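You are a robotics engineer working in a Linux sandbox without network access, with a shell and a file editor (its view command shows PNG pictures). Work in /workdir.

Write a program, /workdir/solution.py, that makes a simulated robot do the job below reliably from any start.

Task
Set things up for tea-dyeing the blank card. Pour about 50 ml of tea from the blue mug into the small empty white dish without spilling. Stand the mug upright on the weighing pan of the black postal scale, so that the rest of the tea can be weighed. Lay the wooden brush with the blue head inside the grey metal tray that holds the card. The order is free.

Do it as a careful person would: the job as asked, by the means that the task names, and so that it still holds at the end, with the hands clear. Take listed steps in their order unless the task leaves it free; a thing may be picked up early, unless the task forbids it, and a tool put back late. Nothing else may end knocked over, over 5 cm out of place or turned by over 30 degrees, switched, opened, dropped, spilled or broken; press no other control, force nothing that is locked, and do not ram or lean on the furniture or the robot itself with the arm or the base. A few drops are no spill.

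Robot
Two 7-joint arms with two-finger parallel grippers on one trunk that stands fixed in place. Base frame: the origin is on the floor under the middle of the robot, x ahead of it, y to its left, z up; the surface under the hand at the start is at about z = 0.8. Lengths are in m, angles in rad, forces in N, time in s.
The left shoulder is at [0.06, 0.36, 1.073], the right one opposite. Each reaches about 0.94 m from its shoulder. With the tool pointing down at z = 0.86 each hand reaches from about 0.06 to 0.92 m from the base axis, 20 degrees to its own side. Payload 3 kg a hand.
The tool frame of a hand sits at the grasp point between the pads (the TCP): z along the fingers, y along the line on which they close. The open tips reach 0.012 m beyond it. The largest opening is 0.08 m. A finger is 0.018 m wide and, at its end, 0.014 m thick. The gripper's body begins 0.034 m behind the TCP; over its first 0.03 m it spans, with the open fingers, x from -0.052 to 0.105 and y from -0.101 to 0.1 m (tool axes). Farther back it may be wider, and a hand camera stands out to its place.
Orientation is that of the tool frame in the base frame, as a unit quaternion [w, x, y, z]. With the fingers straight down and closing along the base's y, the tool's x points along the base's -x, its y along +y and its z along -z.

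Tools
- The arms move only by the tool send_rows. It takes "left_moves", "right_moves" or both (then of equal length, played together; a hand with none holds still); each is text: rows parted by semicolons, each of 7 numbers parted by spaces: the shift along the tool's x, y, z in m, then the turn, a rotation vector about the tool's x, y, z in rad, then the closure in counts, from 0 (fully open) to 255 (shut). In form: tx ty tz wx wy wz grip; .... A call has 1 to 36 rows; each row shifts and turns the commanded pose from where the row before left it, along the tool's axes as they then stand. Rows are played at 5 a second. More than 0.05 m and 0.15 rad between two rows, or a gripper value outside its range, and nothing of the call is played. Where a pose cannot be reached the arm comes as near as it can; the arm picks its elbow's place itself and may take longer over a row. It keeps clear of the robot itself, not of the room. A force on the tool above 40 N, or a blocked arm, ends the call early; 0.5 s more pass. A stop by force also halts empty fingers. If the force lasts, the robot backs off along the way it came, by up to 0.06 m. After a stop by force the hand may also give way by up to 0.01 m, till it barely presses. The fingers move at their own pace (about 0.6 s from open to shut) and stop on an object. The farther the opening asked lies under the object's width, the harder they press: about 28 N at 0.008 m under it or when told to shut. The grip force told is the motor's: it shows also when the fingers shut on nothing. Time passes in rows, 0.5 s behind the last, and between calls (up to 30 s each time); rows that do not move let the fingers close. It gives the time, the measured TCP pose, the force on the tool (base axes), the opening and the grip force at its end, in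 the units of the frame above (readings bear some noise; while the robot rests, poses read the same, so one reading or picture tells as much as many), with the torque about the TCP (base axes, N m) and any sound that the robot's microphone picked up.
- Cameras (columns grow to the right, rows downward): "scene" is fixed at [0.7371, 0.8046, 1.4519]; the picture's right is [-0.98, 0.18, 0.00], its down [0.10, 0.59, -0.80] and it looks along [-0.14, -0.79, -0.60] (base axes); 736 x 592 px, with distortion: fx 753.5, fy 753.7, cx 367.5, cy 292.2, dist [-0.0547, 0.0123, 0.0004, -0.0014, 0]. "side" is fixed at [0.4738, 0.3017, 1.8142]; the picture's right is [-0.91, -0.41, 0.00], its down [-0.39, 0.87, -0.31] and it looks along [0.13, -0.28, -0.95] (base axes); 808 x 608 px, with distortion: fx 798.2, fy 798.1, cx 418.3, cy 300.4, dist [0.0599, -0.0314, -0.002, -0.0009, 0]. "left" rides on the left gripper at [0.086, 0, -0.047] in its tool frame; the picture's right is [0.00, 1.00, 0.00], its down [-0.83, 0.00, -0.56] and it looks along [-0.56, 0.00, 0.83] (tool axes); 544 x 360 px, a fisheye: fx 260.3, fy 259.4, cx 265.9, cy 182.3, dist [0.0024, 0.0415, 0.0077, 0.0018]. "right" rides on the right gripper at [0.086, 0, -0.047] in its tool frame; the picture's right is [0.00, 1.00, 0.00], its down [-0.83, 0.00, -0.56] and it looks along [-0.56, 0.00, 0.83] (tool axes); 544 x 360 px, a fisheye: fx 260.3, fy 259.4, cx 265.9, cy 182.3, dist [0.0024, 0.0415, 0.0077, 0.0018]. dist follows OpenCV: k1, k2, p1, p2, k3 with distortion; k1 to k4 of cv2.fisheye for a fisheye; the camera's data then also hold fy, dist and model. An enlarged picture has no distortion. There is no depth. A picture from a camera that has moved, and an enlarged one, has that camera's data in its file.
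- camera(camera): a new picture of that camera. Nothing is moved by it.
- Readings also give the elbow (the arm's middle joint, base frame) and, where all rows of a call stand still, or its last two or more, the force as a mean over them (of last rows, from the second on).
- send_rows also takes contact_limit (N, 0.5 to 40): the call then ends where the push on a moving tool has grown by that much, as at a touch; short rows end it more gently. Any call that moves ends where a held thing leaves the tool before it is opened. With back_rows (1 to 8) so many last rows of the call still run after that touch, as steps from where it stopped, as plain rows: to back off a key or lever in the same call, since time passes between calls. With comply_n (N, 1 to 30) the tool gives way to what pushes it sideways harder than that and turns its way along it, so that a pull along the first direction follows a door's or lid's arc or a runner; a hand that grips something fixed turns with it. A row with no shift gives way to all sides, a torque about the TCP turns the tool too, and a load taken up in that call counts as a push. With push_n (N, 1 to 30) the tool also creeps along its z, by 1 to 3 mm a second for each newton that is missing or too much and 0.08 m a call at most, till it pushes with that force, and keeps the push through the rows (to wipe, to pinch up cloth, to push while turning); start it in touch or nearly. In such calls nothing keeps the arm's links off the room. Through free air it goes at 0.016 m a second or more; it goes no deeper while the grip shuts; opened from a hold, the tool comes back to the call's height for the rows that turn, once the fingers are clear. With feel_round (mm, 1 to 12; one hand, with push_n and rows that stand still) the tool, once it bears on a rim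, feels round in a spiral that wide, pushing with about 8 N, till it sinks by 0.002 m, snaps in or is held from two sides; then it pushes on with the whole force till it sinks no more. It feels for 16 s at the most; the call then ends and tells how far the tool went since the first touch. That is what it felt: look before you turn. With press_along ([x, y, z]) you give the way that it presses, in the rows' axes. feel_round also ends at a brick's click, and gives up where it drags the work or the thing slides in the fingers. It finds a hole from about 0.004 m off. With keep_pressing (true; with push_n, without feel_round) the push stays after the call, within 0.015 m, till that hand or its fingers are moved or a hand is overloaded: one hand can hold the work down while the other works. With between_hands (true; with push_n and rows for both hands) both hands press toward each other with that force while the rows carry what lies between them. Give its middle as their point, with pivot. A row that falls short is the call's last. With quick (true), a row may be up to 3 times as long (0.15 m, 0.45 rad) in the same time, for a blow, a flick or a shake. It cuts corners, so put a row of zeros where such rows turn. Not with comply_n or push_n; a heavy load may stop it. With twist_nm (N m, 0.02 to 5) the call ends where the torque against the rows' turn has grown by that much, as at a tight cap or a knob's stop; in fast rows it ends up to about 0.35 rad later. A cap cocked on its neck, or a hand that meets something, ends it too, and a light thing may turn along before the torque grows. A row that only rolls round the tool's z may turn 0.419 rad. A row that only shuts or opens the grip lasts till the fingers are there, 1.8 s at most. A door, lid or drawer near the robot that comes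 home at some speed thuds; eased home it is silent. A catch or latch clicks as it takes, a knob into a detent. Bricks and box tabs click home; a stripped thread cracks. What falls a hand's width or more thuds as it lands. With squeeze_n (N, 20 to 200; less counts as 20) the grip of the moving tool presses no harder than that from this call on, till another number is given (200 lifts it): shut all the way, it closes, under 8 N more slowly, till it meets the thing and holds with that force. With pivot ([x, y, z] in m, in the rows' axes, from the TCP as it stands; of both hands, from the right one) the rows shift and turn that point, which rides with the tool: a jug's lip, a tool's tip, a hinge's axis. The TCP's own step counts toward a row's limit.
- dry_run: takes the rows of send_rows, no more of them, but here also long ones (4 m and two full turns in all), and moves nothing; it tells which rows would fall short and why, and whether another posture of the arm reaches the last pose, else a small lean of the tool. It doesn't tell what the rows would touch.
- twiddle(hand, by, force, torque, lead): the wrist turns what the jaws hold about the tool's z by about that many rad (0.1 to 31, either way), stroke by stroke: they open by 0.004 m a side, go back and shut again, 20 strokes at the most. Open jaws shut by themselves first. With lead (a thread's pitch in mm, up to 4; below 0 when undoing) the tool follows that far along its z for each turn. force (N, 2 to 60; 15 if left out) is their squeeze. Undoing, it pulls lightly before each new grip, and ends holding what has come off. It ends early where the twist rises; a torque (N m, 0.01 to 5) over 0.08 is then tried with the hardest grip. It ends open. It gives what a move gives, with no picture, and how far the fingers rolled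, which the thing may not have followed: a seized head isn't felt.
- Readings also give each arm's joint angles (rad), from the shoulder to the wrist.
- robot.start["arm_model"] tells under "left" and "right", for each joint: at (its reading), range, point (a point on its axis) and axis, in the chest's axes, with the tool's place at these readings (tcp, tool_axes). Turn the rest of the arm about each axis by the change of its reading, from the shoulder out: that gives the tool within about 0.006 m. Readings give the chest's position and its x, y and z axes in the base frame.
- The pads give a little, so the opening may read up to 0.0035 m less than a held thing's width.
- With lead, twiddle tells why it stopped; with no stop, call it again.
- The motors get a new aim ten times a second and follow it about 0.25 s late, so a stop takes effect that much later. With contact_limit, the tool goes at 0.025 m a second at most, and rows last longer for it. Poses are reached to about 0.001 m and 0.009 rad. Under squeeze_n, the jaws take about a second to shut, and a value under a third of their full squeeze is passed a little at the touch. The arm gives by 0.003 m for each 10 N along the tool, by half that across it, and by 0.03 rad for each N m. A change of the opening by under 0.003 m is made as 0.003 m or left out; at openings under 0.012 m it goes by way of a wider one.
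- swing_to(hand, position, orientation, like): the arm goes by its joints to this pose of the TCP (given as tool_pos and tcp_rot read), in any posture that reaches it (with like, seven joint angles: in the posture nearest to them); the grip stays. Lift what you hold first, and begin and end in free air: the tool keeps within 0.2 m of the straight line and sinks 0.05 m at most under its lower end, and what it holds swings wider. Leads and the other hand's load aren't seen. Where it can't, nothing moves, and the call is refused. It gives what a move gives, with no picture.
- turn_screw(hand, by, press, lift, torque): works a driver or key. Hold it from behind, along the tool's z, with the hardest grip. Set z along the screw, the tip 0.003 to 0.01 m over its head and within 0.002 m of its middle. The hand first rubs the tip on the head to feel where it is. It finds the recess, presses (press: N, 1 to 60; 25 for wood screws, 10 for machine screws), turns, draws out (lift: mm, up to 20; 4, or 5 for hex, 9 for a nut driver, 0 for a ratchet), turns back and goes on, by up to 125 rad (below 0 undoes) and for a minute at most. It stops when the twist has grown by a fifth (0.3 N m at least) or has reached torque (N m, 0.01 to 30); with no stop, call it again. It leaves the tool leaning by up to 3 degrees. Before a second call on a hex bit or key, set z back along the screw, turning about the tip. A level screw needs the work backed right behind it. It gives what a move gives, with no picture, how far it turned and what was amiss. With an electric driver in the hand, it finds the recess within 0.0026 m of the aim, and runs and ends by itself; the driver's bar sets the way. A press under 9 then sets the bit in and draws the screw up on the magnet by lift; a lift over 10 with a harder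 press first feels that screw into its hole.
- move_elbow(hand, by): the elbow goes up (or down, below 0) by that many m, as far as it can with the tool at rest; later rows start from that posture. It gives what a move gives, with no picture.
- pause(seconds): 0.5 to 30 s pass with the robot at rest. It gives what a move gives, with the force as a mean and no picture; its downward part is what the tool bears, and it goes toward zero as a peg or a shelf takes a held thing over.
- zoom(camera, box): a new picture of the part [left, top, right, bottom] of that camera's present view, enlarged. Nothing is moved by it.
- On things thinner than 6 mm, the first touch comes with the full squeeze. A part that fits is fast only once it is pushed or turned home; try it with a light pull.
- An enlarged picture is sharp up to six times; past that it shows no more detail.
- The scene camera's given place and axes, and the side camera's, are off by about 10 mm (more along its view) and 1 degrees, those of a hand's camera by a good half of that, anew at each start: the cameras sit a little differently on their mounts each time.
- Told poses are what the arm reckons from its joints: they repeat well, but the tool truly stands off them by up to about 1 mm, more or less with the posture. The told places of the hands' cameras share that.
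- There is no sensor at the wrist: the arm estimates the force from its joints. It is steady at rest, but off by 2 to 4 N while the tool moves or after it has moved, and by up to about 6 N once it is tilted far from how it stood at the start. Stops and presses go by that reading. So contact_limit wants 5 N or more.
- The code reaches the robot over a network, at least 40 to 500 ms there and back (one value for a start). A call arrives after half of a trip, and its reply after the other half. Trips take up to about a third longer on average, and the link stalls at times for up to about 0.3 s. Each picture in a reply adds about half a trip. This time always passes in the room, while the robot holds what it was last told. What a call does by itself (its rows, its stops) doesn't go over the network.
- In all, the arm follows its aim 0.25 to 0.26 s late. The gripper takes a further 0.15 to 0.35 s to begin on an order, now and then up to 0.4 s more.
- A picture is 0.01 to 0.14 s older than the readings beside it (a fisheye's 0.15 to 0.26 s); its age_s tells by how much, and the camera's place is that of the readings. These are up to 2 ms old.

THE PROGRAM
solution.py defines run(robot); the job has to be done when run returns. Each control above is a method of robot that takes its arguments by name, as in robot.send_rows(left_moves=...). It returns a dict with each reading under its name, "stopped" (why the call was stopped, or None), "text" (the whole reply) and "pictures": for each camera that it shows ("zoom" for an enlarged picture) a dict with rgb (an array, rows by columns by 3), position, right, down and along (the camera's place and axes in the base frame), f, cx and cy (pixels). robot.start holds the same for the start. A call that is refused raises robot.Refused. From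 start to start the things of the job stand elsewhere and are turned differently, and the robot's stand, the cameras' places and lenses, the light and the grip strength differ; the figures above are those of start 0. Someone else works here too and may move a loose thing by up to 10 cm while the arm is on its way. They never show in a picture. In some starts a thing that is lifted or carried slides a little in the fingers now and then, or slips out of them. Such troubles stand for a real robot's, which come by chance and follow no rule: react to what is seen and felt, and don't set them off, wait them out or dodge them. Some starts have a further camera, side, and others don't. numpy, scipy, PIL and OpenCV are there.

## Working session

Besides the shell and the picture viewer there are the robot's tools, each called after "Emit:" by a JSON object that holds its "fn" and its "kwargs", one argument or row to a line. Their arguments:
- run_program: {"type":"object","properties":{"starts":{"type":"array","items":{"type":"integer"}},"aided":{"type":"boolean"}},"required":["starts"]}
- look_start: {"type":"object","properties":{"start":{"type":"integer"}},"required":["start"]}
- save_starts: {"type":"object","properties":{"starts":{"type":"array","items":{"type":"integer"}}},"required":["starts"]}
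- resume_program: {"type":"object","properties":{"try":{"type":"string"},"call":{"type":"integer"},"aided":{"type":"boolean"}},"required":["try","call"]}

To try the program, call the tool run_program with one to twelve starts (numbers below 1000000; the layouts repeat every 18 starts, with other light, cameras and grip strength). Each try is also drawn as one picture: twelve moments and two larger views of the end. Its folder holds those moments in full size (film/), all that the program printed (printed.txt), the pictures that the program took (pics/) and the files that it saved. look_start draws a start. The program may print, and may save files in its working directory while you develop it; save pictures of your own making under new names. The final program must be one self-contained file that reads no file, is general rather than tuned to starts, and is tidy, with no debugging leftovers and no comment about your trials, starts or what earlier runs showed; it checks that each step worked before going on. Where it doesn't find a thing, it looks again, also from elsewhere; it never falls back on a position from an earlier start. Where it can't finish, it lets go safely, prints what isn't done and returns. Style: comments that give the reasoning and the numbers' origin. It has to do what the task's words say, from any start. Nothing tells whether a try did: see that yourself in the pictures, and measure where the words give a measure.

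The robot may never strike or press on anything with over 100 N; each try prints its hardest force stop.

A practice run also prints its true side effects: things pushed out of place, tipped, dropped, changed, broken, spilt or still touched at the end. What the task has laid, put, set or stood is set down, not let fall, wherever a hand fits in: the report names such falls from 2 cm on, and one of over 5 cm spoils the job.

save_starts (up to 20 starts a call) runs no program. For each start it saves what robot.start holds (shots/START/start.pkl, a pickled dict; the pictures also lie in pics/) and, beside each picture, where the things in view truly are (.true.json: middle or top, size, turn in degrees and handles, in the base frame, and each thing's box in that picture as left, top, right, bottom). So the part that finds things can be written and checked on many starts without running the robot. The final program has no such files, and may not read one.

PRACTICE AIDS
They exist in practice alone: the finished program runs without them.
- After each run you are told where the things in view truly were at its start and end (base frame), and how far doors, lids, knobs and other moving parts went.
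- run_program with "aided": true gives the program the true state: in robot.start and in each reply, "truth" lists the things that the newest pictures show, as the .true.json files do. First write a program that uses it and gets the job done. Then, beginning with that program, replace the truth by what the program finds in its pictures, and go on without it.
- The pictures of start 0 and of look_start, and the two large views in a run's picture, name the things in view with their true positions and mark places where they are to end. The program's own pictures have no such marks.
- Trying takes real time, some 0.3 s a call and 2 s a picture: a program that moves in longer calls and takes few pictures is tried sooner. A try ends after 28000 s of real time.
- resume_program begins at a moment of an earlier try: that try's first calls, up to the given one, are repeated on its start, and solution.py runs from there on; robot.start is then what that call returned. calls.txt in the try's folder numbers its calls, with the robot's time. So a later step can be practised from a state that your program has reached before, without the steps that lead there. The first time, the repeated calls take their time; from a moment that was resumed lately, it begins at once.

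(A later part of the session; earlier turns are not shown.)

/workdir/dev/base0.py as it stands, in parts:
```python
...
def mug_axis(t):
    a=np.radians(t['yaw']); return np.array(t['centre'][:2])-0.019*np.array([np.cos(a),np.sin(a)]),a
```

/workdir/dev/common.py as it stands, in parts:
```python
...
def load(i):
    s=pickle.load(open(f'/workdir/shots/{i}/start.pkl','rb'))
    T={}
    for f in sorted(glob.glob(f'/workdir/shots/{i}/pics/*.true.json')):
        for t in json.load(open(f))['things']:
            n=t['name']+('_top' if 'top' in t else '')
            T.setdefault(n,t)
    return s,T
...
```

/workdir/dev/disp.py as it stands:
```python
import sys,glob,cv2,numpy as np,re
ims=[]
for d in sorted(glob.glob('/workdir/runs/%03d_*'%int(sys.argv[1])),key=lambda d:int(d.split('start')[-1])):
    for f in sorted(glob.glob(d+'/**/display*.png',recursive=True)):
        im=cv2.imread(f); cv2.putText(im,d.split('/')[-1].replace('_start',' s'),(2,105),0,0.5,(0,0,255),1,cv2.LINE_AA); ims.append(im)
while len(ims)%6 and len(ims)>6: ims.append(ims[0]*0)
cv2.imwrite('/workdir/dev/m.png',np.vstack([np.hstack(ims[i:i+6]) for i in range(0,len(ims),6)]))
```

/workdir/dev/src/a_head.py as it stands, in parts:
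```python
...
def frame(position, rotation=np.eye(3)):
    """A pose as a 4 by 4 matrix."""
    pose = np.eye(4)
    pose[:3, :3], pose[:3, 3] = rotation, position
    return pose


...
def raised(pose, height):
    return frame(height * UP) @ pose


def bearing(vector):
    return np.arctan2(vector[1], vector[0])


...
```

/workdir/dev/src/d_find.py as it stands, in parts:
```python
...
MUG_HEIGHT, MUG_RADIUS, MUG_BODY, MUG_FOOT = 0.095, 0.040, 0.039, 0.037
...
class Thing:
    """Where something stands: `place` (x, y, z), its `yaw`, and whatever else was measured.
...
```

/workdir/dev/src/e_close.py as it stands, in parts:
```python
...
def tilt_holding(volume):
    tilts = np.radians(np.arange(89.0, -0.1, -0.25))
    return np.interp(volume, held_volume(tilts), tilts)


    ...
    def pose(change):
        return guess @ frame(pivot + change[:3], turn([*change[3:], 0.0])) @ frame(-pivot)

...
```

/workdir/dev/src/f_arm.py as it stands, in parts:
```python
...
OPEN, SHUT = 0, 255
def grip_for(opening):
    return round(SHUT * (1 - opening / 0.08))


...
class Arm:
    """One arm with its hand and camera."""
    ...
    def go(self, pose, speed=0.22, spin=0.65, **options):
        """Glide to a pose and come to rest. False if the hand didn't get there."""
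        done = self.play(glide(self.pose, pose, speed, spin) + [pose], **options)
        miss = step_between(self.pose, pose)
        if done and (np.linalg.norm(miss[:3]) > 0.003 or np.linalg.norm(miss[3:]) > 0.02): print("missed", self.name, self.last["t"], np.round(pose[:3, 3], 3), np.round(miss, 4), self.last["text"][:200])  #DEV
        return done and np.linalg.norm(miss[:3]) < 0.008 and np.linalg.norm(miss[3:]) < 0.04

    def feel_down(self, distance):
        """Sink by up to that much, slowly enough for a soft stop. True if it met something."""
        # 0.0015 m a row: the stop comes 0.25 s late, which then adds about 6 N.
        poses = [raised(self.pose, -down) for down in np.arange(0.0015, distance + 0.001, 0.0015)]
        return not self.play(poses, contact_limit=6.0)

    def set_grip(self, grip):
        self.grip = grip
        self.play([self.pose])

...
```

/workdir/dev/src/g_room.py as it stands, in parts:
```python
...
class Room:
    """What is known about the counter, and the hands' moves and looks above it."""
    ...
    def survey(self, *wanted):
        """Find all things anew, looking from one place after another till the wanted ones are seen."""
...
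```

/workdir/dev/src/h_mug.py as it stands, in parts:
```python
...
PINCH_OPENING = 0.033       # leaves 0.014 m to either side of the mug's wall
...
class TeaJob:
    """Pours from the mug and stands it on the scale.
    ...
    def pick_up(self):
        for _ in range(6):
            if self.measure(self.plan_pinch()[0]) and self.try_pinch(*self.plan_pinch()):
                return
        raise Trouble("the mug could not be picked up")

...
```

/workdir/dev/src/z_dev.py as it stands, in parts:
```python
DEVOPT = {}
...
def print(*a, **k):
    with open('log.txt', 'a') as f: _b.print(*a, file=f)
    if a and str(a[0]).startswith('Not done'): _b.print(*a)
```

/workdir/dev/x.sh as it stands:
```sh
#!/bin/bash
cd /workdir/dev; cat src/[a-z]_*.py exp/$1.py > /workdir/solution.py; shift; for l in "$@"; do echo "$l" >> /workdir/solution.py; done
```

```bash
cd /workdir/dev; cat > exp/slip2.py <<'E'
def mugtruth(r):
    for t in r['truth']:
        if t['name']=='mug' or 'mug' in t['name']: return t
def run(robot):
    np.set_printoptions(suppress=True, linewidth=200, legacy="1.25")
    arm=Arm(robot,'right'); arm.grip=SHUT
    def show(tag):
        r=robot.camera(camera='right'); t=mugtruth(r)
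        _b.print(tag, r['t'], np.round(r['right_tool_pos'],4), r['right_grip_width'], r['right_grip_force'], np.round((np.array(t['middle'])-r['right_tool_pos'])*1000,1), (arm.stopped or '')[:60])
        return t
    _b.print(show('start'))
    p0=arm.pose
    for k in range(14):
        arm.go(frame([-0.04*(1+k%2),0,-0.02])@p0, speed=0.08); show(k)
E
./x.sh slip2
```

```text
(no output)
```

Emit:
{"fn": "resume_program", "kwargs": {
  "try": "015_start1806",
  "call": 18,
  "aided": true
}}

```text
start 1806: the program crashed; ended at 28 s after 1 calls; force stops 0; side effects: tea mug is still touched; picture: runs/017_start1806/film.png
truly, at the start (base frame, m): mug middle [0.813, -0.008, 0.847], turned -162.0 degrees; dye dish middle [0.53, 0.018, 0.815], turned -90.0 degrees; postal scale pan top [0.578, 0.158, 0.818], turned -90.0 degrees; paste brush middle [0.764, -0.216, 0.806], turned -57.0 degrees; dyeing tray top [0.56, -0.162, 0.802], turned -90.0 degrees; spray bottle trigger middle [0.78, -0.382, 0.98], turned to -0.0 degrees (shut 0.0, open 20.0); postal scale tare button middle [0.474, 0.103, 0.819], slid to -0.0 (shut 0.0, open 0.002); postal scale middle [0.56, 0.158, 0.809], turned -90.0 degrees; sponge middle [0.54, -0.35, 0.816]; spray bottle middle [0.78, -0.412, 0.912], turned -90.0 degrees; dyeing tray middle [0.56, -0.162, 0.807], turned -90.0 degrees; blank dyeing card middle [0.56, -0.162, 0.802], turned -87.0 degrees; wax pellet middle [0.579, 0.401, 0.805], turned -39.0 degrees; wax pellet middle [0.601, 0.404, 0.805], turned 29.0 degrees; wax pellet middle [0.581, 0.423, 0.805], turned -56.0 degrees; wax pellet middle [0.619, 0.406, 0.805], turned 97.0 degrees
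truly, at the end (base frame, m): mug middle [0.814, -0.006, 0.906], turned -157.0 degrees; dye dish middle [0.53, 0.018, 0.815], turned -90.0 degrees; postal scale pan top [0.578, 0.158, 0.818], turned -90.0 degrees; paste brush middle [0.764, -0.216, 0.806], turned -57.0 degrees; dyeing tray top [0.56, -0.162, 0.802], turned -90.0 degrees; paste tin middle [0.79, 0.238, 0.811], turned -90.0 degrees; bee seal die middle [0.5, 0.51, 0.844], turned -90.0 degrees; postal scale middle [0.56, 0.158, 0.809], turned -90.0 degrees; dyeing tray middle [0.56, -0.162, 0.807], turned -90.0 degrees; blank dyeing card middle [0.56, -0.162, 0.802], turned -87.0 degrees; postal scale tare button middle [0.474, 0.103, 0.819], slid to -0.0 (shut 0.0, open 0.002); wax pellet middle [0.581, 0.423, 0.805], turned -56.0 degrees; wax pellet middle [0.583, 0.442, 0.805], turned -73.0 degrees; wax pellet middle [0.584, 0.457, 0.805], turned -90.0 degrees; wax pellet middle [0.579, 0.401, 0.805], turned -39.0 degrees; stone tile middle [0.51, 0.62, 0.804], turned -90.0 degrees
truly, parts that move: spray bottle trigger turns from 0 (shut) to 20 (open) degrees: -0 at the start, -0 to -0 on the way, -0 at the end; postal scale tare button slides from 0 (shut) to 2 (open) mm: -0 at the start, -0 to -0 on the way, -0 at the end
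Traceback (most recent call last):
  File "solution.py", line 1420, in run
    _b.print(show('start'))
             ~~~~^^^^^^^^^
  File "solution.py", line 1418, in show
    _b.print(tag, r['t'], np.round(r['right_tool_pos'],4), r['right_grip_width'], r['right_grip_force'], np.round((np.array(t['middle'])-r['right_tool_pos'])*1000,1), (arm.stopped or '')[:60])
                  ~^^^^^
KeyError: 't'
```

```bash
cd /workdir/dev; python3 - <<'E'
s=open('exp/slip2.py').read()
s=s.replace("t=mugtruth(r)\n","t=mugtruth(r); r=arm.last\n")
open('exp/slip2.py','w').write(s)
E
./x.sh slip2
```

```text
(no output)
```

Emit:
{"fn": "resume_program", "kwargs": {
  "try": "015_start1806",
  "call": 18,
  "aided": true
}}

```text
start 1806: the program crashed; ended at 28 s after 1 calls; force stops 0; side effects: tea mug is still touched; picture: runs/018_start1806/film.png
truly, at the start (base frame, m): mug middle [0.813, -0.008, 0.847], turned -162.0 degrees; dye dish middle [0.53, 0.018, 0.815], turned -90.0 degrees; postal scale pan top [0.578, 0.158, 0.818], turned -90.0 degrees; paste brush middle [0.764, -0.216, 0.806], turned -57.0 degrees; dyeing tray top [0.56, -0.162, 0.802], turned -90.0 degrees; spray bottle trigger middle [0.78, -0.382, 0.98], turned to -0.0 degrees (shut 0.0, open 20.0); postal scale tare button middle [0.474, 0.103, 0.819], slid to -0.0 (shut 0.0, open 0.002); postal scale middle [0.56, 0.158, 0.809], turned -90.0 degrees; sponge middle [0.54, -0.35, 0.816]; spray bottle middle [0.78, -0.412, 0.912], turned -90.0 degrees; dyeing tray middle [0.56, -0.162, 0.807], turned -90.0 degrees; blank dyeing card middle [0.56, -0.162, 0.802], turned -87.0 degrees; wax pellet middle [0.579, 0.401, 0.805], turned -39.0 degrees; wax pellet middle [0.601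, 0.404, 0.805], turned 29.0 degrees; wax pellet middle [0.581, 0.423, 0.805], turned -56.0 degrees; wax pellet middle [0.619, 0.406, 0.805], turned 97.0 degrees
truly, at the end (base frame, m): mug middle [0.814, -0.006, 0.906], turned -157.0 degrees; dye dish middle [0.53, 0.018, 0.815], turned -90.0 degrees; postal scale pan top [0.578, 0.158, 0.818], turned -90.0 degrees; paste brush middle [0.764, -0.216, 0.806], turned -57.0 degrees; dyeing tray top [0.56, -0.162, 0.802], turned -90.0 degrees; paste tin middle [0.79, 0.238, 0.811], turned -90.0 degrees; bee seal die middle [0.5, 0.51, 0.844], turned -90.0 degrees; postal scale middle [0.56, 0.158, 0.809], turned -90.0 degrees; dyeing tray middle [0.56, -0.162, 0.807], turned -90.0 degrees; blank dyeing card middle [0.56, -0.162, 0.802], turned -87.0 degrees; postal scale tare button middle [0.474, 0.103, 0.819], slid to -0.0 (shut 0.0, open 0.002); wax pellet middle [0.581, 0.423, 0.805], turned -56.0 degrees; wax pellet middle [0.583, 0.442, 0.805], turned -73.0 degrees; wax pellet middle [0.584, 0.457, 0.805], turned -90.0 degrees; wax pellet middle [0.579, 0.401, 0.805], turned -39.0 degrees; stone tile middle [0.51, 0.62, 0.804], turned -90.0 degrees
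truly, parts that move: spray bottle trigger turns from 0 (shut) to 20 (open) degrees: -0 at the start, -0 to -0 on the way, -0 at the end; postal scale tare button slides from 0 (shut) to 2 (open) mm: -0 at the start, -0 to -0 on the way, -0 at the end
Traceback (most recent call last):
  File "solution.py", line 1420, in run
    _b.print(show('start'))
             ~~~~^^^^^^^^^
  File "solution.py", line 1418, in show
    _b.print(tag, r['t'], np.round(r['right_tool_pos'],4), r['right_grip_width'], r['right_grip_force'], np.round((np.array(t['middle'])-r['right_tool_pos'])*1000,1), (arm.stopped or '')[:60])
                                                                                                                            ~^^^^^^^^^^
KeyError: 'middle'
```

```bash
cd /workdir/dev; python3 - <<'E'
import json
for t in json.load(open('/workdir/shots/0/pics/000_scene.true.json'))['things']:
    if 'mug' in t['name']: print(t)
E
ls /workdir/runs/018_start1806/pics; cat /workdir/runs/018_start1806/pics/*.true.json | head -c 1500
```

```text
{'name': 'mug', 'centre': [0.818, 0.122, 0.847], 'size': [0.116, 0.078, 0.095], 'yaw': 172.0, 'tilt': 0, 'foot_top_z': [0.8, 0.895], 'handles': [[0.765, 0.129, 0.855]], 'box': [132, 314, 239, 417]}
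024_right.json
024_right.pngcat: '/workdir/runs/018_start1806/pics/*.true.json': No such file or directory
```

```bash
cd /workdir/dev; python3 - <<'E'
s=open('exp/slip2.py').read()
s=s.replace("t['middle']","t['centre']").replace("(arm.stopped or '')[:60]","t['tilt'], t['yaw'], (arm.stopped or '')[:60]")
open('exp/slip2.py','w').write(s)
E
./x.sh slip2
```

```text
(no output)
```

Emit:
{"fn": "resume_program", "kwargs": {
  "try": "015_start1806",
  "call": 18,
  "aided": true
}}

```text
start 1806: the program ran to its end; ended at 53 s after 29 calls; force stops 0; side effects: tea mug is still touched; picture: runs/019_start1806/film.png
truly, at the start (base frame, m): mug middle [0.813, -0.008, 0.847], turned -162.0 degrees; dye dish middle [0.53, 0.018, 0.815], turned -90.0 degrees; postal scale pan top [0.578, 0.158, 0.818], turned -90.0 degrees; paste brush middle [0.764, -0.216, 0.806], turned -57.0 degrees; dyeing tray top [0.56, -0.162, 0.802], turned -90.0 degrees; spray bottle trigger middle [0.78, -0.382, 0.98], turned to -0.0 degrees (shut 0.0, open 20.0); postal scale tare button middle [0.474, 0.103, 0.819], slid to -0.0 (shut 0.0, open 0.002); postal scale middle [0.56, 0.158, 0.809], turned -90.0 degrees; sponge middle [0.54, -0.35, 0.816]; spray bottle middle [0.78, -0.412, 0.912], turned -90.0 degrees; dyeing tray middle [0.56, -0.162, 0.807], turned -90.0 degrees; blank dyeing card middle [0.56, -0.162, 0.802], turned -87.0 degrees; wax pellet middle [0.579, 0.401, 0.805], turned -39.0 degrees; wax pellet middle [0.601, 0.404, 0.805], turned 29.0 degrees; wax pellet middle [0.581, 0.423, 0.805], turned -56.0 degrees; wax pellet middle [0.619, 0.406, 0.805], turned 97.0 degrees
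truly, at the end (base frame, m): mug middle [0.735, -0.005, 0.882], turned -155.0 degrees; dye dish middle [0.53, 0.018, 0.815], turned -90.0 degrees; postal scale pan top [0.578, 0.158, 0.818], turned -90.0 degrees; paste brush middle [0.764, -0.216, 0.806], turned -57.0 degrees; dyeing tray top [0.56, -0.162, 0.802], turned -90.0 degrees; paste tin middle [0.79, 0.238, 0.811], turned -90.0 degrees; postal scale middle [0.56, 0.158, 0.809], turned -90.0 degrees; dyeing tray middle [0.56, -0.162, 0.807], turned -90.0 degrees; blank dyeing card middle [0.56, -0.162, 0.802], turned -87.0 degrees; postal scale tare button middle [0.474, 0.103, 0.819], slid to -0.0 (shut 0.0, open 0.002); bee seal die middle [0.5, 0.51, 0.844], turned -90.0 degrees; wax pellet middle [0.581, 0.423, 0.805], turned -56.0 degrees; wax pellet middle [0.583, 0.442, 0.805], turned -73.0 degrees; wax pellet middle [0.584, 0.457, 0.805], turned -90.0 degrees; wax pellet middle [0.579, 0.401, 0.805], turned -39.0 degrees; stone tile middle [0.51, 0.62, 0.804], turned -90.0 degrees
truly, parts that move: spray bottle trigger turns from 0 (shut) to 20 (open) degrees: -0 at the start, -0 to -0 on the way, -0 at the end; postal scale tare button slides from 0 (shut) to 2 (open) mm: -0 at the start, -0 to -0 on the way, -0 at the end
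start 27.9 [0.8146 0.0323 0.9386] 0.0058 29.2 [ -0.6 -38.3 -32.6] 2 -157.0 
{'name': 'mug', 'centre': [0.814, -0.006, 0.906], 'size': [0.116, 0.078, 0.095], 'yaw': -157.0, 'tilt': 2, 'foot_top_z': [0.857, 0.954], 'handles': [[0.765, -0.027, 0.914]]}
0 29.9 [0.7749 0.032  0.9183] 0.0054 29.2 [ -0.9 -38.  -32.3] 2 -157.0 
1 31.6 [0.7349 0.0329 0.9185] 0.0054 29.2 [ -0.9 -38.9 -32.5] 2 -157.0 
2 33.4 [0.7746 0.0319 0.9189] 0.0054 29.3 [ -0.6 -37.9 -32.9] 2 -157.0 
3 35.1 [0.7344 0.0319 0.9191] 0.0054 29.1 [ -0.4 -37.9 -33.1] 2 -157.0 
4 36.9 [0.7743 0.033  0.9185] 0.0054 29.2 [ -0.3 -39.  -32.5] 2 -157.0 
5 38.7 [0.7347 0.0315 0.9189] 0.0054 29.3 [ -0.7 -38.5 -33.9] 2 -157.0 
6 40.4 [0.7749 0.0328 0.918 ] 0.0054 28.6 [ -0.9 -38.8 -33. ] 2 -157.0 
7 42.2 [0.7346 0.0328 0.9181] 0.0054 29.2 [ -0.6 -38.8 -33.1] 2 -157.0 
8 43.9 [0.7741 0.032  0.9191] 0.0054 29.2 [  0.9 -38.  -36.1] 4 -155.0 
9 45.7 [0.735  0.0319 0.9189] 0.0051 28.6 [  1.  -37.9 -35.9] 3 -155.0 
10 47.5 [0.7741 0.0324 0.9185] 0.0051 28.8 [  0.9 -38.4 -36.5] 3 -155.0 
11 49.2 [0.7349 0.0323 0.9185] 0.0051 29.3 [  1.1 -38.3 -36.5] 3 -155.0 
12 51.0 [0.7747 0.032  0.9189] 0.0051 29.3 [  1.3 -38.  -35.9] 3 -155.0 
13 52.7 [0.7343 0.033  0.9187] 0.0051 28.9 [  0.7 -38.  -36.7] 3 -155.0
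```

```bash
cd /workdir/dev; cat > exp/slip3.py <<'E'
def mugtruth(r):
    for t in r['truth']:
        if t['name']=='mug' or 'mug' in t['name']: return t
def run(robot):
    np.set_printoptions(suppress=True, linewidth=200, legacy="1.25")
    arm=Arm(robot,'right'); arm.grip=SHUT
    def show(tag):
        r=robot.camera(camera='right'); t=mugtruth(r); r=arm.last
        _b.print(tag, r['t'], np.round(r['right_tool_pos'],4), r['right_grip_width'], r['right_grip_force'], r['right_wrist_force'], np.round((np.array(t['centre'])-r['right_tool_pos'])*1000,1), t['tilt'], t['yaw'], t['foot_top_z'], (arm.stopped or '')[:60])
        return t
    show('start')
    p0=arm.pose
    for k in range(1,11):
        arm.go(raised(p0,0.006*k), speed=0.06); show(k)
        if arm.width<0.002: break
E
./x.sh slip3
```

```text
(no output)
```

Emit:
{"fn": "resume_program", "kwargs": {
  "try": "015_start1806",
  "call": 77,
  "aided": true
}}

```text
start 1806: the program ran to its end; ended at 112 s after 21 calls; force stops 0; side effects: tea mug is still touched; picture: runs/020_start1806/film.png
truly, at the start (base frame, m): mug middle [0.813, -0.008, 0.847], turned -162.0 degrees; dye dish middle [0.53, 0.018, 0.815], turned -90.0 degrees; postal scale pan top [0.578, 0.158, 0.818], turned -90.0 degrees; paste brush middle [0.764, -0.216, 0.806], turned -57.0 degrees; dyeing tray top [0.56, -0.162, 0.802], turned -90.0 degrees; spray bottle trigger middle [0.78, -0.382, 0.98], turned to -0.0 degrees (shut 0.0, open 20.0); postal scale tare button middle [0.474, 0.103, 0.819], slid to -0.0 (shut 0.0, open 0.002); postal scale middle [0.56, 0.158, 0.809], turned -90.0 degrees; sponge middle [0.54, -0.35, 0.816]; spray bottle middle [0.78, -0.412, 0.912], turned -90.0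 degrees; dyeing tray middle [0.56, -0.162, 0.807], turned -90.0 degrees; blank dyeing card middle [0.56, -0.162, 0.802], turned -87.0 degrees; wax pellet middle [0.579, 0.401, 0.805], turned -39.0 degrees; wax pellet middle [0.601, 0.404, 0.805], turned 29.0 degrees; wax pellet middle [0.581, 0.423, 0.805], turned -56.0 degrees; wax pellet middle [0.619, 0.406, 0.805], turned 97.0 degrees
truly, at the end (base frame, m): mug middle [0.587, 0.139, 0.924], turned -82.0 degrees; dye dish middle [0.53, 0.018, 0.815], turned -90.0 degrees; postal scale pan top [0.578, 0.158, 0.818], turned -90.0 degrees; paste brush middle [0.764, -0.216, 0.806], turned -57.0 degrees; dyeing tray top [0.56, -0.162, 0.802], turned -90.0 degrees; postal scale middle [0.56, 0.158, 0.809], turned -90.0 degrees; postal scale tare button middle [0.474, 0.103, 0.819], slid to -0.0 (shut 0.0, open 0.002); wax pellet middle [0.579, 0.401, 0.805], turned -39.0 degrees; wax pellet middle [0.601, 0.404, 0.805], turned 29.0 degrees; wax pellet middle [0.619, 0.406, 0.805], turned 97.0 degrees; paste tin middle [0.79, 0.238, 0.811], turned -90.0 degrees; wax pellet middle [0.581, 0.423, 0.805], turned -56.0 degrees; wax pellet middle [0.599, 0.424, 0.805], turned 12.0 degrees; wax pellet middle [0.621, 0.422, 0.805], turned 80.0 degrees; wax pellet tray middle [0.6, 0.43, 0.806], turned -90.0 degrees; wax pellet middle [0.597, 0.439, 0.805], turned -5.0 degrees
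truly, parts that move: spray bottle trigger turns from 0 (shut) to 20 (open) degrees: -0 at the start, -0 to -0 on the way, -0 at the end; postal scale tare button slides from 0 (shut) to 2 (open) mm: -0 at the start, -0 to -0 on the way, -0 at the end; right supply cupboard door turns from 0 (shut) to 108 (open) degrees: 0 at the start, 0 to 0 on the way, 0 at the end
start 100.0 [0.5692 0.1897 0.881 ] 0.0051 29.0 [0.2, 1.3, 2.5] [ 17.8 -50.7 -15. ] 0 -81.0 [0.818, 0.913] 
1 101.1 [0.5693 0.1897 0.884 ] 0.0051 28.9 [-1.4, -0.4, -3.4] [ 17.7 -50.7 -17. ] 2 -82.0 [0.818, 0.917] 
2 102.5 [0.5687 0.1897 0.8955] 0.0051 28.9 [0.4, -0.1, -4.0] [ 17.3 -50.7 -16.5] 1 -82.0 [0.831, 0.928] 
3 103.7 [0.5699 0.1898 0.8988] 0.0051 29.2 [-0.9, 0.0, -4.7] [ 17.1 -50.8 -15.8] 1 -82.0 [0.834, 0.931] 
4 104.8 [0.569  0.1898 0.9047] 0.0051 28.5 [-0.7, -0.2, -4.8] [ 18.  -50.8 -16.7] 1 -82.0 [0.839, 0.937] 
5 106.0 [0.5693 0.1897 0.9115] 0.0051 29.0 [-0.2, 0.3, -4.0] [ 17.7 -50.7 -16.5] 1 -82.0 [0.846, 0.944] 
6 107.2 [0.5692 0.1901 0.9167] 0.0051 29.1 [0.8, 0.2, -5.7] [ 17.8 -51.1 -16.7] 1 -82.0 [0.852, 0.949] 
7 108.3 [0.5692 0.1894 0.9226] 0.0051 28.9 [0.7, -0.1, -4.6] [ 17.8 -50.4 -16.6] 1 -82.0 [0.858, 0.955] 
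8 109.5 [0.5694 0.1894 0.9295] 0.0051 28.8 [0.0, -0.2, -4.7] [ 18.6 -50.4 -16.5] 1 -81.0 [0.864, 0.962] 
9 110.6 [0.5687 0.1897 0.9351] 0.0051 28.5 [-0.7, 0.1, -4.9] [ 17.3 -50.7 -16.1] 1 -82.0 [0.87, 0.967] 
10 111.8 [0.5688 0.1897 0.9406] 0.0051 29.4 [-0.7, 0.5, -4.9] [ 18.2 -50.7 -16.6] 1 -82.0 [0.876, 0.973]
```

```bash
cd /workdir/dev; cat > exp/slip4.py <<'E'
def mugtruth(r):
    for t in r['truth']:
        if t['name']=='mug': return t
def run(robot):
    np.set_printoptions(suppress=True, linewidth=200, legacy="1.25")
    room=Room(robot); job=TeaJob(room); room.survey("mug","dish","scale")
    for rep in range(REPS):
        job.pick_up(); arm=job.arm
        if rep==0: home=job.origin.copy(); home[0,3]=min(home[0,3],room.wall-0.13)
        st=job.origin.copy(); st[:3,3]=home[:3,3]
        p0=st@np.linalg.inv(job.held)
        last=[None]; first=[None]
        def show(tag):
            t=mugtruth(robot.camera(camera=arm.name)); r=arm.last
            d=(np.array(t['centre'])-arm.pose[:3,3])*1000
            if last[0] is None or abs(d[2]-last[0][2])>1.8 or arm.stopped:
                _b.print(rep, tag, r['t'], 'foot %.3f'%t['foot_top_z'][0], arm.width, np.round(d,1), t['tilt'], (arm.stopped or '')[:70]); last[0]=d
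            if first[0] is None: first[0]=d
            return d[2]<first[0][2]-8 or arm.width<0.002
        show('lifted')
        mode=MODES[rep%len(MODES)]
        for k in range(14):
            sh={'low':(0,0.04*(k%2),0.02),'high':(0,0.04*(k%2),0.10),'updown':(0,0,0.02+0.06*(k%2)),'fast':(0,0.10*(k%2),0.03)}[mode]
            arm.go(frame(sh)@p0, speed=0.13)
            if show('%s %d'%(mode,k)): break
        _b.print('end', arm.last['t'])
        arm.go(raised(p0,0.03),speed=0.1)
        arm.feel_down(0.04); arm.set_grip(grip_for(PINCH_OPENING)); arm.load=[]
        arm.go(raised(arm.pose,0.06)); arm.set_grip(OPEN)
        room.mug=Thing(st[:3,3],0,radius=MUG_RADIUS); room.mug.yaw=bearing(st[:3,0])+job.handle
E
./x.sh slip4 "REPS=6;MODES=['low','updown','high','fast']"
```

```text
(no output)
```

Emit:
{"fn": "run_program", "kwargs": {
  "starts": [1806,3],
  "aided": true
}}

```text
start 1806: the program ran to its end; ended at 302 s after 288 calls; force stops 0; side effects: none; picture: runs/021_start1806/film.png
truly, at the start (base frame, m): mug middle [0.813, -0.008, 0.847], turned -162.0 degrees; dye dish middle [0.53, 0.018, 0.815], turned -90.0 degrees; postal scale pan top [0.578, 0.158, 0.818], turned -90.0 degrees; paste brush middle [0.764, -0.216, 0.806], turned -57.0 degrees; dyeing tray top [0.56, -0.162, 0.802], turned -90.0 degrees; spray bottle trigger middle [0.78, -0.382, 0.98], turned to -0.0 degrees (shut 0.0, open 20.0); postal scale tare button middle [0.474, 0.103, 0.819], slid to -0.0 (shut 0.0, open 0.002); postal scale middle [0.56, 0.158, 0.809], turned -90.0 degrees; sponge middle [0.54, -0.35, 0.816]; spray bottle middle [0.78, -0.412, 0.912], turned -90.0 degrees; dyeing tray middle [0.56, -0.162, 0.807], turned -90.0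 degrees; blank dyeing card middle [0.56, -0.162, 0.802], turned -87.0 degrees; wax pellet middle [0.579, 0.401, 0.805], turned -39.0 degrees; wax pellet middle [0.601, 0.404, 0.805], turned 29.0 degrees; wax pellet middle [0.581, 0.423, 0.805], turned -56.0 degrees; wax pellet middle [0.619, 0.406, 0.805], turned 97.0 degrees
truly, at the end (base frame, m): mug middle [0.747, -0.007, 0.847], turned -159.0 degrees; dye dish middle [0.53, 0.018, 0.815], turned -90.0 degrees; postal scale pan top [0.578, 0.158, 0.818], turned -90.0 degrees; paste brush middle [0.764, -0.216, 0.806], turned -57.0 degrees; dyeing tray top [0.56, -0.162, 0.802], turned -90.0 degrees; paste tin middle [0.79, 0.238, 0.811], turned -90.0 degrees; postal scale middle [0.56, 0.158, 0.809], turned -90.0 degrees; bee seal die middle [0.5, 0.51, 0.844], turned -90.0 degrees; dyeing tray middle [0.56, -0.162, 0.807], turned -90.0 degrees; blank dyeing card middle [0.56, -0.162, 0.802], turned -87.0 degrees; postal scale tare button middle [0.474, 0.103, 0.819], slid to -0.0 (shut 0.0, open 0.002); stone tile middle [0.51, 0.62, 0.804], turned -90.0 degrees; wax pellet middle [0.597, 0.454, 0.805], turned -22.0 degrees; wax pellet middle [0.597, 0.439, 0.805], turned -5.0 degrees; wax pellet middle [0.599, 0.424, 0.805], turned 12.0 degrees; wax pellet tray middle [0.6, 0.43, 0.806], turned -90.0 degrees
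truly, parts that move: spray bottle trigger turns from 0 (shut) to 20 (open) degrees: -0 at the start, -0 to -0 on the way, -0 at the end; postal scale tare button slides from 0 (shut) to 2 (open) mm: -0 at the start, -0 to -0 on the way, -0 at the end
0 lifted 32.2 foot 0.858 0.0058 [ -1.3 -38.1 -33.2] 2 
0 low 1 36.3 foot 0.818 0.0058 [ -0.2 -38.8 -31.2] 1 
0 low 4 41.0 foot 0.814 0.0054 [  0.9 -39.  -34.1] 2 
end 55.2
1 lifted 78.5 foot 0.850 0.0054 [ -5.8 -40.5 -37.2] 4 
1 updown 0 80.7 foot 0.818 0.0054 [ -6.4 -42.4 -34.7] 1 
end 103.7
2 lifted 127.6 foot 0.856 0.0054 [ -6.6 -40.  -32.9] 2 
2 high 3 134.3 foot 0.891 0.0042 [ -4.6 -40.4 -34.7] 6 
2 high 12 148.7 foot 0.891 0.0042 [ -4.1 -40.4 -36.5] 6 
end 150.2
3 lifted 174.3 foot 0.857 0.0051 [ -5.7 -38.4 -33. ] 2 
3 fast 9 191.5 foot 0.817 0.0045 [ -0.9 -39.1 -39.4] 6 
end 198.2
4 lifted 220.5 foot 0.856 0.0058 [ -3.  -41.7 -32.8] 2 
4 low 5 230.3 foot 0.818 0.0058 [ -1.5 -43.  -30.9] 1 
4 low 6 231.9 foot 0.817 0.0051 [ -2.3 -41.7 -33.2] 2 
end 242.9
5 lifted 266.2 foot 0.855 0.0058 [ -6.7 -41.6 -33. ] 2 
end 291.2

start 3: the program ran to its end; ended at 293 s after 265 calls; force stops 0; side effects: spilled 31 ml or g; something was spilt; picture: runs/021_start3/film.png
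truly, at the start (base frame, m): mug middle [0.801, 0.057, 0.847], turned -19.0 degrees; dye dish middle [0.58, 0.134, 0.815], turned -90.0 degrees; postal scale pan top [0.628, 0.274, 0.818], turned -90.0 degrees; paste brush middle [0.833, -0.129, 0.806], turned 156.0 degrees; dyeing tray top [0.61, -0.046, 0.802], turned -90.0 degrees; postal scale tare button middle [0.524, 0.219, 0.819], slid to -0.0 (shut 0.0, open 0.002); postal scale middle [0.61, 0.274, 0.809], turned -90.0 degrees; spray bottle trigger middle [0.83, -0.266, 0.98], turned to -0.0 degrees (shut 0.0, open 20.0); wax pellet middle [0.629, 0.401, 0.805], turned -39.0 degrees; sponge middle [0.59, -0.35, 0.816]; wax pellet middle [0.651, 0.404, 0.805], turned 29.0 degrees; wax pellet middle [0.631, 0.423, 0.805], turned -56.0 degrees; wax pellet middle [0.669, 0.406, 0.805], turned 97.0 degrees; wax pellet middle [0.649, 0.424, 0.805], turned 12.0 degrees; spray bottle middle [0.83, -0.297, 0.912], turned -90.0 degrees; wax pellet middle [0.633, 0.442, 0.805], turned -73.0 degrees
truly, at the end (base frame, m): mug middle [0.797, 0.05, 0.847], turned -55.0 degrees; dye dish middle [0.58, 0.134, 0.815], turned -90.0 degrees; postal scale pan top [0.628, 0.274, 0.818], turned -90.0 degrees; paste brush middle [0.833, -0.129, 0.806], turned 165.0 degrees; dyeing tray top [0.61, -0.046, 0.802], turned -90.0 degrees; dyeing tray middle [0.61, -0.046, 0.807], turned -90.0 degrees; blank dyeing card middle [0.61, -0.046, 0.802], turned -87.0 degrees; spray bottle trigger middle [0.83, -0.266, 0.98], turned to -0.0 degrees (shut 0.0, open 20.0); postal scale middle [0.61, 0.274, 0.809], turned -90.0 degrees; spray bottle middle [0.83, -0.297, 0.912], turned -90.0 degrees; postal scale tare button middle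 [0.524, 0.219, 0.819], slid to -0.0 (shut 0.0, open 0.002); paste tin middle [0.84, 0.354, 0.811], turned -90.0 degrees; sponge middle [0.59, -0.35, 0.816]; wax pellet middle [0.669, 0.406, 0.805], turned 97.0 degrees; wax pellet middle [0.651, 0.404, 0.805], turned 29.0 degrees; wax pellet middle [0.629, 0.401, 0.805], turned -39.0 degrees
truly, parts that move: postal scale tare button slides from 0 (shut) to 2 (open) mm: -0 at the start, -0 to -0 on the way, -0 at the end; spray bottle trigger turns from 0 (shut) to 20 (open) degrees: -0 at the start, -0 to -0 on the way, -0 at the end; right supply cupboard door turns from 0 (shut) to 108 (open) degrees: 0 at the start, 0 to 0 on the way, 0 at the end
0 lifted 33.0 foot 0.857 0.005 [ 16.6  29.7 -33. ] 1 
0 low 3 39.9 foot 0.820 0.005 [ 16.6  30.9 -30.5] 2 
0 low 8 47.8 foot 0.816 0.0047 [ 17.5  29.9 -32.7] 2 
end 55.5
1 lifted 78.8 foot 0.857 0.0053 [ 18.8  28.4 -33.1] 2 
1 updown 0 80.9 foot 0.820 0.0053 [ 19.3  29.4 -30.6] 2 
end 103.9
2 lifted 127.7 foot 0.853 0.0043 [ 19.8  26.5 -35.1] 3 
2 high 0 129.8 foot 0.800 0.0 [ -16.4  -60.3 -136.4] 0 stopped in row 4 (left hand): the held thing left the tool; the comman
end 129.8
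3 lifted 155.2 foot 0.857 0.0047 [ 37.8  12.7 -32.8] 2 
3 fast 0 158.2 foot 0.830 0.0047 [ 39.9  13.6 -30.6] 2 
end 186.4
4 lifted 210.8 foot 0.856 0.0059 [ 15.4  22.5 -31.8] 2 
end 233.4
5 lifted 256.5 foot 0.854 0.005 [ 12.8  21.2 -34.3] 2 
end 281.7
```

```bash
cd /workdir/dev
python3 - <<'E'
from common import *
for i in (2,20,38,5,23,41,7,25,43):
    s,T=load(i); print(i,s['left_tool_pos'],s['right_tool_pos'],list(s['pictures']))
E
cat > sim1.py <<'E'
import numpy as np
def sim(course,k,p=2.0,show=False):
    # course: ml below onset for each row
    t=np.arange(0,len(course)*0.2+1.0,0.005); c=np.interp(t,np.arange(len(course))*0.2,course)
    out=0;Q=[];x=c[0]
    for ci in c:
        x+=(ci-x)*0.005/0.12
        e=max(x-out,0); q=k*e**p; out+=q*0.005; Q.append(q)
    Q=np.array(Q)
    if show: print(np.round(Q[::40],1))
    return round(out,1),round(Q.max(),1),[round((Q[Q<q]).sum()*0.005,2) for q in (3,6,10)]
old=np.r_[-30,-23,-15,-7,np.linspace(0,67,20),67,67-np.array([6,18,35,54,70,80,84])]
if __name__=='__main__':
  for k in (0.01,0.015,0.02,0.03):
    print(k,sim(old,k,show=True))
    new=np.r_[-30,-22,-8,9,23,31,np.arange(35,72,3.7),70-np.array([8,28,52,72,84])]
    print('   new',sim(new,k,show=True))
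E
python3 sim1.py
```

```text
2 [0.6098, 0.2035, 1.1533] [0.601, -0.2879, 1.1292] ['scene', 'right', 'left', 'side']
20 [0.598, 0.1627, 1.1579] [0.5126, -0.3031, 1.1674] ['scene', 'right', 'left', 'side']
38 [0.4708, 0.2243, 1.1284] [0.4823, -0.1894, 1.0815] ['scene', 'right', 'left', 'side']
5 [0.5282, 0.2735, 1.1609] [0.5735, -0.1351, 1.1358] ['scene', 'right', 'left', 'side']
23 [0.5422, 0.3057, 1.1423] [0.4519, -0.1758, 1.1521] ['scene', 'right', 'left', 'side']
41 [0.5597, 0.3846, 1.1617] [0.6257, -0.1716, 1.0839] ['scene', 'right', 'left', 'side']
7 [0.4681, 0.2583, 1.1239] [0.525, -0.1248, 1.1188] ['scene', 'right', 'left', 'side']
25 [0.5417, 0.3017, 1.1564] [0.5602, -0.2006, 1.1052] ['scene', 'right', 'left', 'side']
43 [0.5836, 0.3547, 1.0962] [0.6012, -0.2548, 1.0611] ['scene', 'right', 'left', 'side']
[ 0.   0.   0.   0.   0.   0.   0.2  0.7  1.4  2.2  3.2  4.3  5.4  6.5
  7.7  8.8  9.8 10.7 11.6 12.4 13.1 13.7 14.2 14.7 13.8 10.1  4.7  0.5
  0.   0.   0.   0.   0.   0.   0.   0.   0. ]
0.01 (np.float64(33.9), np.float64(14.7), [np.float64(1.32), np.float64(4.26), np.float64(11.42)])
[ 0.   0.   0.   0.   2.1  6.1  8.8 10.3 11.4 12.3 13.1 13.9 14.5 15.1
 15.6 16.  12.6  4.4  0.   0.   0.   0.   0.   0.   0.   0. ]
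   new (np.float64(31.2), np.float64(16.0), [np.float64(0.42), np.float64(1.43), np.float64(5.2)])
[ 0.   0.   0.   0.   0.   0.   0.4  1.1  2.   3.2  4.5  5.9  7.3  8.6
  9.9 11.  12.  12.9 13.7 14.4 14.9 15.4 15.8 16.1 14.7 10.1  3.8  0.
  0.   0.   0.   0.   0.   0.   0.   0.   0. ]
0.015 (np.float64(39.6), np.float64(16.1), [np.float64(1.1), np.float64(3.53), np.float64(9.41)])
[ 0.   0.   0.   0.   3.2  8.9 12.3 13.7 14.6 15.3 15.9 16.4 16.7 17.1
 17.3 17.5 13.   3.4  0.   0.   0.   0.   0.   0.   0.   0. ]
   new (np.float64(37.0), np.float64(17.5), [np.float64(0.33), np.float64(1.11), np.float64(2.92)])
[ 0.   0.   0.   0.   0.   0.   0.5  1.4  2.6  4.1  5.7  7.3  8.8 10.3
 11.5 12.6 13.5 14.3 15.  15.5 15.9 16.3 16.6 16.8 15.   9.7  2.9  0.
  0.   0.   0.   0.   0.   0.   0.   0.   0. ]
0.02 (np.float64(43.2), np.float64(16.8), [np.float64(0.96), np.float64(3.1), np.float64(8.27)])
[ 0.   0.   0.   0.   4.2 11.4 15.2 16.5 17.  17.3 17.6 17.8 17.9 18.1
 18.1 18.2 12.9  2.5  0.   0.   0.   0.   0.   0.   0.   0. ]
   new (np.float64(40.9), np.float64(18.2), [np.float64(0.3), np.float64(0.92), np.float64(2.36)])
[ 0.   0.   0.   0.   0.   0.   0.7  2.   3.8  5.7  7.7  9.5 11.1 12.5
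 13.6 14.6 15.3 15.8 16.3 16.6 16.9 17.1 17.2 17.3 15.   8.7  1.7  0.
  0.   0.   0.   0.   0.   0.   0.   0.   0. ]
0.03 (np.float64(47.8), np.float64(17.3), [np.float64(0.8), np.float64(2.57), np.float64(6.87)])
[ 0.   0.   0.   0.   6.1 16.  20.  20.3 20.  19.6 19.3 19.1 18.9 18.8
 18.7 18.7 12.2  1.1  0.   0.   0.   0.   0.   0.   0.   0. ]
   new (np.float64(45.8), np.float64(20.4), [np.float64(0.26), np.float64(0.75), np.float64(1.83)])
```

```bash
cd /workdir/dev; python3 - <<'E'
from common import *
open('exp/keys.py','w').write('KEYS='+repr({tuple(load(i)[0]['left_tool_pos']):i for i in range(54)})+'\n')
E
cat exp/keys.py > exp/pour2.py; cat >> exp/pour2.py <<'E'
_run=run
def run(robot):
    global pouring_course
    n=KEYS[tuple(robot.start['left_tool_pos'])]
    onset,rate,lag,back,lead0,lead1,lead2=VAR[n]
    def pouring_course(volume, amount):
        rows=max(round((amount+lag-onset[-1])/rate),1)
        forth=np.r_[onset[:-1],np.linspace(onset[-1],amount+lag,rows+1)]
        b=amount+lag-np.array(back)
        leads=np.r_[np.interp(forth,[10,35],[lead0,lead1]),np.full(len(b),lead2)]
        return list(zip(tilt_holding(volume-np.r_[forth,b]),leads))
    DEVOPT.update(display=True,skip='BrushJob')
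    _run(robot)
A=([-30,-22,-8,9,22,28],3.5,22,[8,28,52,72,84,88],0.014,0.012,0.012)
B=([-30,-22,-6,12,27,35],5.0,26,[9,30,56,76,88,92],0.008,0.006,0.008)
C=([-30,-20,-2,18,34,44],7.0,30,[10,32,60,80,92,96],0.002,0.0,0.004)
VAR={2:A,20:B,38:C,7:A,25:B,43:C}
E
./x.sh pour2
```

```text
(no output)
```

Emit:
{"fn": "run_program", "kwargs": {
  "starts": [2,20,38]
}}

```text
start 2: the program ran to its end; ended at 88 s after 51 calls; force stops 0; side effects: none; picture: runs/022_start2/film.png
truly, at the start (base frame, m): mug middle [0.824, 0.06, 0.847], turned -66.0 degrees; dye dish middle [0.629, 0.007, 0.815], turned 94.0 degrees; postal scale pan top [0.615, 0.17, 0.818], turned -90.0 degrees; paste brush middle [0.801, -0.206, 0.806], turned -74.0 degrees; dyeing tray top [0.545, -0.185, 0.802], turned 83.0 degrees; spray bottle trigger middle [0.817, -0.369, 0.98], turned to -0.0 degrees (shut 0.0, open 20.0); sponge middle [0.54, -0.4, 0.816]; postal scale middle [0.597, 0.17, 0.809], turned -90.0 degrees; spray bottle middle [0.817, -0.4, 0.912], turned -90.0 degrees; dyeing tray middle [0.545, -0.185, 0.807], turned 83.0 degrees; blank dyeing card middle [0.545, -0.185, 0.802], turned 86.0 degrees; postal scale tare button middle [0.511, 0.115, 0.819], slid to -0.0 (shut 0.0, open 0.002); wax pellet middle [0.579, 0.351, 0.805], turned -39.0 degrees; wax pellet middle [0.601, 0.354, 0.805], turned 29.0 degrees; wax pellet middle [0.619, 0.356, 0.805], turned 97.0 degrees; wax pellet middle [0.621, 0.372, 0.805], turned 80.0 degrees
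truly, at the end (base frame, m): mug middle [0.624, 0.154, 0.865], turned -57.0 degrees; dye dish middle [0.629, 0.007, 0.815], turned 94.0 degrees; postal scale pan top [0.615, 0.17, 0.818], turned -90.0 degrees; paste brush middle [0.801, -0.206, 0.806], turned -74.0 degrees; dyeing tray top [0.545, -0.185, 0.802], turned 83.0 degrees; bee seal die middle [0.5, 0.46, 0.844], turned -90.0 degrees; sponge middle [0.54, -0.4, 0.816]; stone tile middle [0.51, 0.57, 0.804], turned -90.0 degrees; dyeing tray middle [0.545, -0.185, 0.807], turned 83.0 degrees; blank dyeing card middle [0.545, -0.185, 0.802], turned 86.0 degrees; wax pellet middle [0.584, 0.407, 0.805], turned -90.0 degrees; wax pellet middle [0.583, 0.392, 0.805], turned -73.0 degrees; wax pellet middle [0.581, 0.373, 0.805], turned -56.0 degrees; wax pellet middle [0.597, 0.404, 0.805], turned -22.0 degrees; wax pellet middle [0.579, 0.351, 0.805], turned -39.0 degrees; wax pellet middle [0.597, 0.389, 0.805], turned -5.0 degrees
truly, parts that move: spray bottle trigger turns from 0 (shut) to 20 (open) degrees: -0 at the start, -0 to -0 on the way, -0 at the end; postal scale tare button slides from 0 (shut) to 2 (open) mm: -0 at the start, -0 to -0 on the way, -0 at the end; right supply cupboard door turns from 0 (shut) to 108 (open) degrees: 0 at the start, 0 to 0 on the way, 0 at the end

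start 20: the program ran to its end; ended at 83 s after 51 calls; force stops 0; side effects: none; picture: runs/022_start20/film.png
truly, at the start (base frame, m): mug middle [0.824, 0.059, 0.847], turned -66.0 degrees; dye dish middle [0.629, 0.007, 0.815], turned 94.0 degrees; postal scale pan top [0.615, 0.17, 0.818], turned -90.0 degrees; paste brush middle [0.801, -0.206, 0.806], turned -74.0 degrees; dyeing tray top [0.545, -0.185, 0.802], turned 83.0 degrees; postal scale middle [0.597, 0.17, 0.809], turned -90.0 degrees; postal scale tare button middle [0.511, 0.115, 0.819], slid to -0.0 (shut 0.0, open 0.002); spray bottle trigger middle [0.817, -0.369, 0.98], turned to -0.0 degrees (shut 0.0, open 20.0); sponge middle [0.54, -0.4, 0.816]; dyeing tray middle [0.545, -0.185, 0.807], turned 83.0 degrees; blank dyeing card middle [0.545, -0.185, 0.802], turned 86.0 degrees; wax pellet middle [0.579, 0.351, 0.805], turned -39.0 degrees; wax pellet middle [0.601, 0.354, 0.805], turned 29.0 degrees; wax pellet middle [0.619, 0.356, 0.805], turned 97.0 degrees; wax pellet middle [0.621, 0.372, 0.805], turned 80.0 degrees; wax pellet middle [0.581, 0.373, 0.805], turned -56.0 degrees
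truly, at the end (base frame, m): mug middle [0.627, 0.153, 0.865], turned -58.0 degrees; dye dish middle [0.629, 0.007, 0.815], turned 94.0 degrees; postal scale pan top [0.615, 0.17, 0.818], turned -90.0 degrees; paste brush middle [0.801, -0.206, 0.806], turned -74.0 degrees; dyeing tray top [0.545, -0.185, 0.802], turned 83.0 degrees; bee seal die middle [0.5, 0.46, 0.844], turned -90.0 degrees; sponge middle [0.54, -0.4, 0.816]; stone tile middle [0.51, 0.57, 0.804], turned -90.0 degrees; dyeing tray middle [0.545, -0.185, 0.807], turned 83.0 degrees; blank dyeing card middle [0.545, -0.185, 0.802], turned 86.0 degrees; wax pellet middle [0.584, 0.407, 0.805], turned -90.0 degrees; wax pellet middle [0.583, 0.392, 0.805], turned -73.0 degrees; wax pellet middle [0.581, 0.373, 0.805], turned -56.0 degrees; wax pellet middle [0.597, 0.404, 0.805], turned -22.0 degrees; wax pellet middle [0.579, 0.351, 0.805], turned -39.0 degrees; wax pellet middle [0.597, 0.389, 0.805], turned -5.0 degrees
truly, parts that move: postal scale tare button slides from 0 (shut) to 2 (open) mm: -0 at the start, -0 to -0 on the way, -0 at the end; spray bottle trigger turns from 0 (shut) to 20 (open) degrees: -0 at the start, -0 to -0 on the way, -0 at the end; right supply cupboard door turns from 0 (shut) to 108 (open) degrees: 0 at the start, 0 to 0 on the way, 0 at the end

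start 38: the program ran to its end; ended at 93 s after 51 calls; force stops 0; side effects: none; picture: runs/022_start38/film.png
truly, at the start (base frame, m): mug middle [0.824, 0.059, 0.847], turned -66.0 degrees; dye dish middle [0.629, 0.007, 0.815], turned 94.0 degrees; postal scale pan top [0.615, 0.17, 0.818], turned -90.0 degrees; paste brush middle [0.801, -0.206, 0.806], turned -74.0 degrees; dyeing tray top [0.545, -0.185, 0.802], turned 83.0 degrees; dyeing tray middle [0.545, -0.185, 0.807], turned 83.0 degrees; blank dyeing card middle [0.545, -0.185, 0.802], turned 86.0 degrees; postal scale tare button middle [0.511, 0.115, 0.819], slid to -0.0 (shut 0.0, open 0.002); sponge middle [0.54, -0.4, 0.816]; postal scale middle [0.597, 0.17, 0.809], turned -90.0 degrees; wax pellet middle [0.579, 0.351, 0.805], turned -39.0 degrees; bee seal die middle [0.5, 0.46, 0.844], turned -90.0 degrees; wax pellet middle [0.601, 0.354, 0.805], turned 29.0 degrees; wax pellet middle [0.581, 0.373, 0.805], turned -56.0 degrees; wax pellet middle [0.599, 0.374, 0.805], turned 12.0 degrees; wax pellet middle [0.619, 0.356, 0.805], turned 97.0 degrees
truly, at the end (base frame, m): mug middle [0.623, 0.151, 0.865], turned -60.0 degrees; dye dish middle [0.629, 0.007, 0.815], turned 94.0 degrees; postal scale pan top [0.615, 0.17, 0.818], turned -90.0 degrees; paste brush middle [0.801, -0.206, 0.806], turned -74.0 degrees; dyeing tray top [0.545, -0.185, 0.802], turned 83.0 degrees; bee seal die middle [0.5, 0.46, 0.844], turned -90.0 degrees; sponge middle [0.54, -0.4, 0.816]; stone tile middle [0.51, 0.57, 0.804], turned -90.0 degrees; dyeing tray middle [0.545, -0.185, 0.807], turned 83.0 degrees; blank dyeing card middle [0.545, -0.185, 0.802], turned 86.0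 degrees; wax pellet middle [0.584, 0.407, 0.805], turned -90.0 degrees; wax pellet middle [0.583, 0.392, 0.805], turned -73.0 degrees; wax pellet middle [0.581, 0.373, 0.805], turned -56.0 degrees; wax pellet middle [0.597, 0.404, 0.805], turned -22.0 degrees; wax pellet middle [0.579, 0.351, 0.805], turned -39.0 degrees; wax pellet middle [0.597, 0.389, 0.805], turned -5.0 degrees
truly, parts that move: postal scale tare button slides from 0 (shut) to 2 (open) mm: -0 at the start, -0 to -0 on the way, -0 at the end; right supply cupboard door turns from 0 (shut) to 108 (open) degrees: 0 at the start, 0 to 0 on the way, 0 at the end; spray bottle trigger turns from 0 (shut) to 20 (open) degrees: -0 at the start, -0 to -0 on the way, -0 at the end
```

```bash
cd /workdir/dev; python3 disp.py 22; grep -h -E "volume|poured|^pour|pinch " /workdir/runs/022_*/log.txt
```

```text
pinch left 0.74 [0.803 0.044 0.879] [ 0.21 -0.12 -0.97]
volume 181.0
pinch left 0.36 [0.799 0.043 0.879] [ 0.17 -0.1  -0.98]
pour 48.2 [53.  61.3]
volume 128.4
poured 52.6
pinch left 0.77 [0.805 0.039 0.879] [ 0.21 -0.12 -0.97]
volume 181.0
pinch left 0.36 [0.799 0.043 0.879] [ 0.17 -0.1  -0.98]
pour 46.0 [53.8 62. ]
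volume 139.5
poured 41.6
pinch left 0.79 [0.813 0.031 0.879] [ 0.2  -0.03 -0.98]
volume 179.2
pinch left 0.82 [0.799 0.042 0.879] [ 0.26 -0.15 -0.96]
pour 51.1 [55.2 63.1]
volume 128.4
poured 50.8
```

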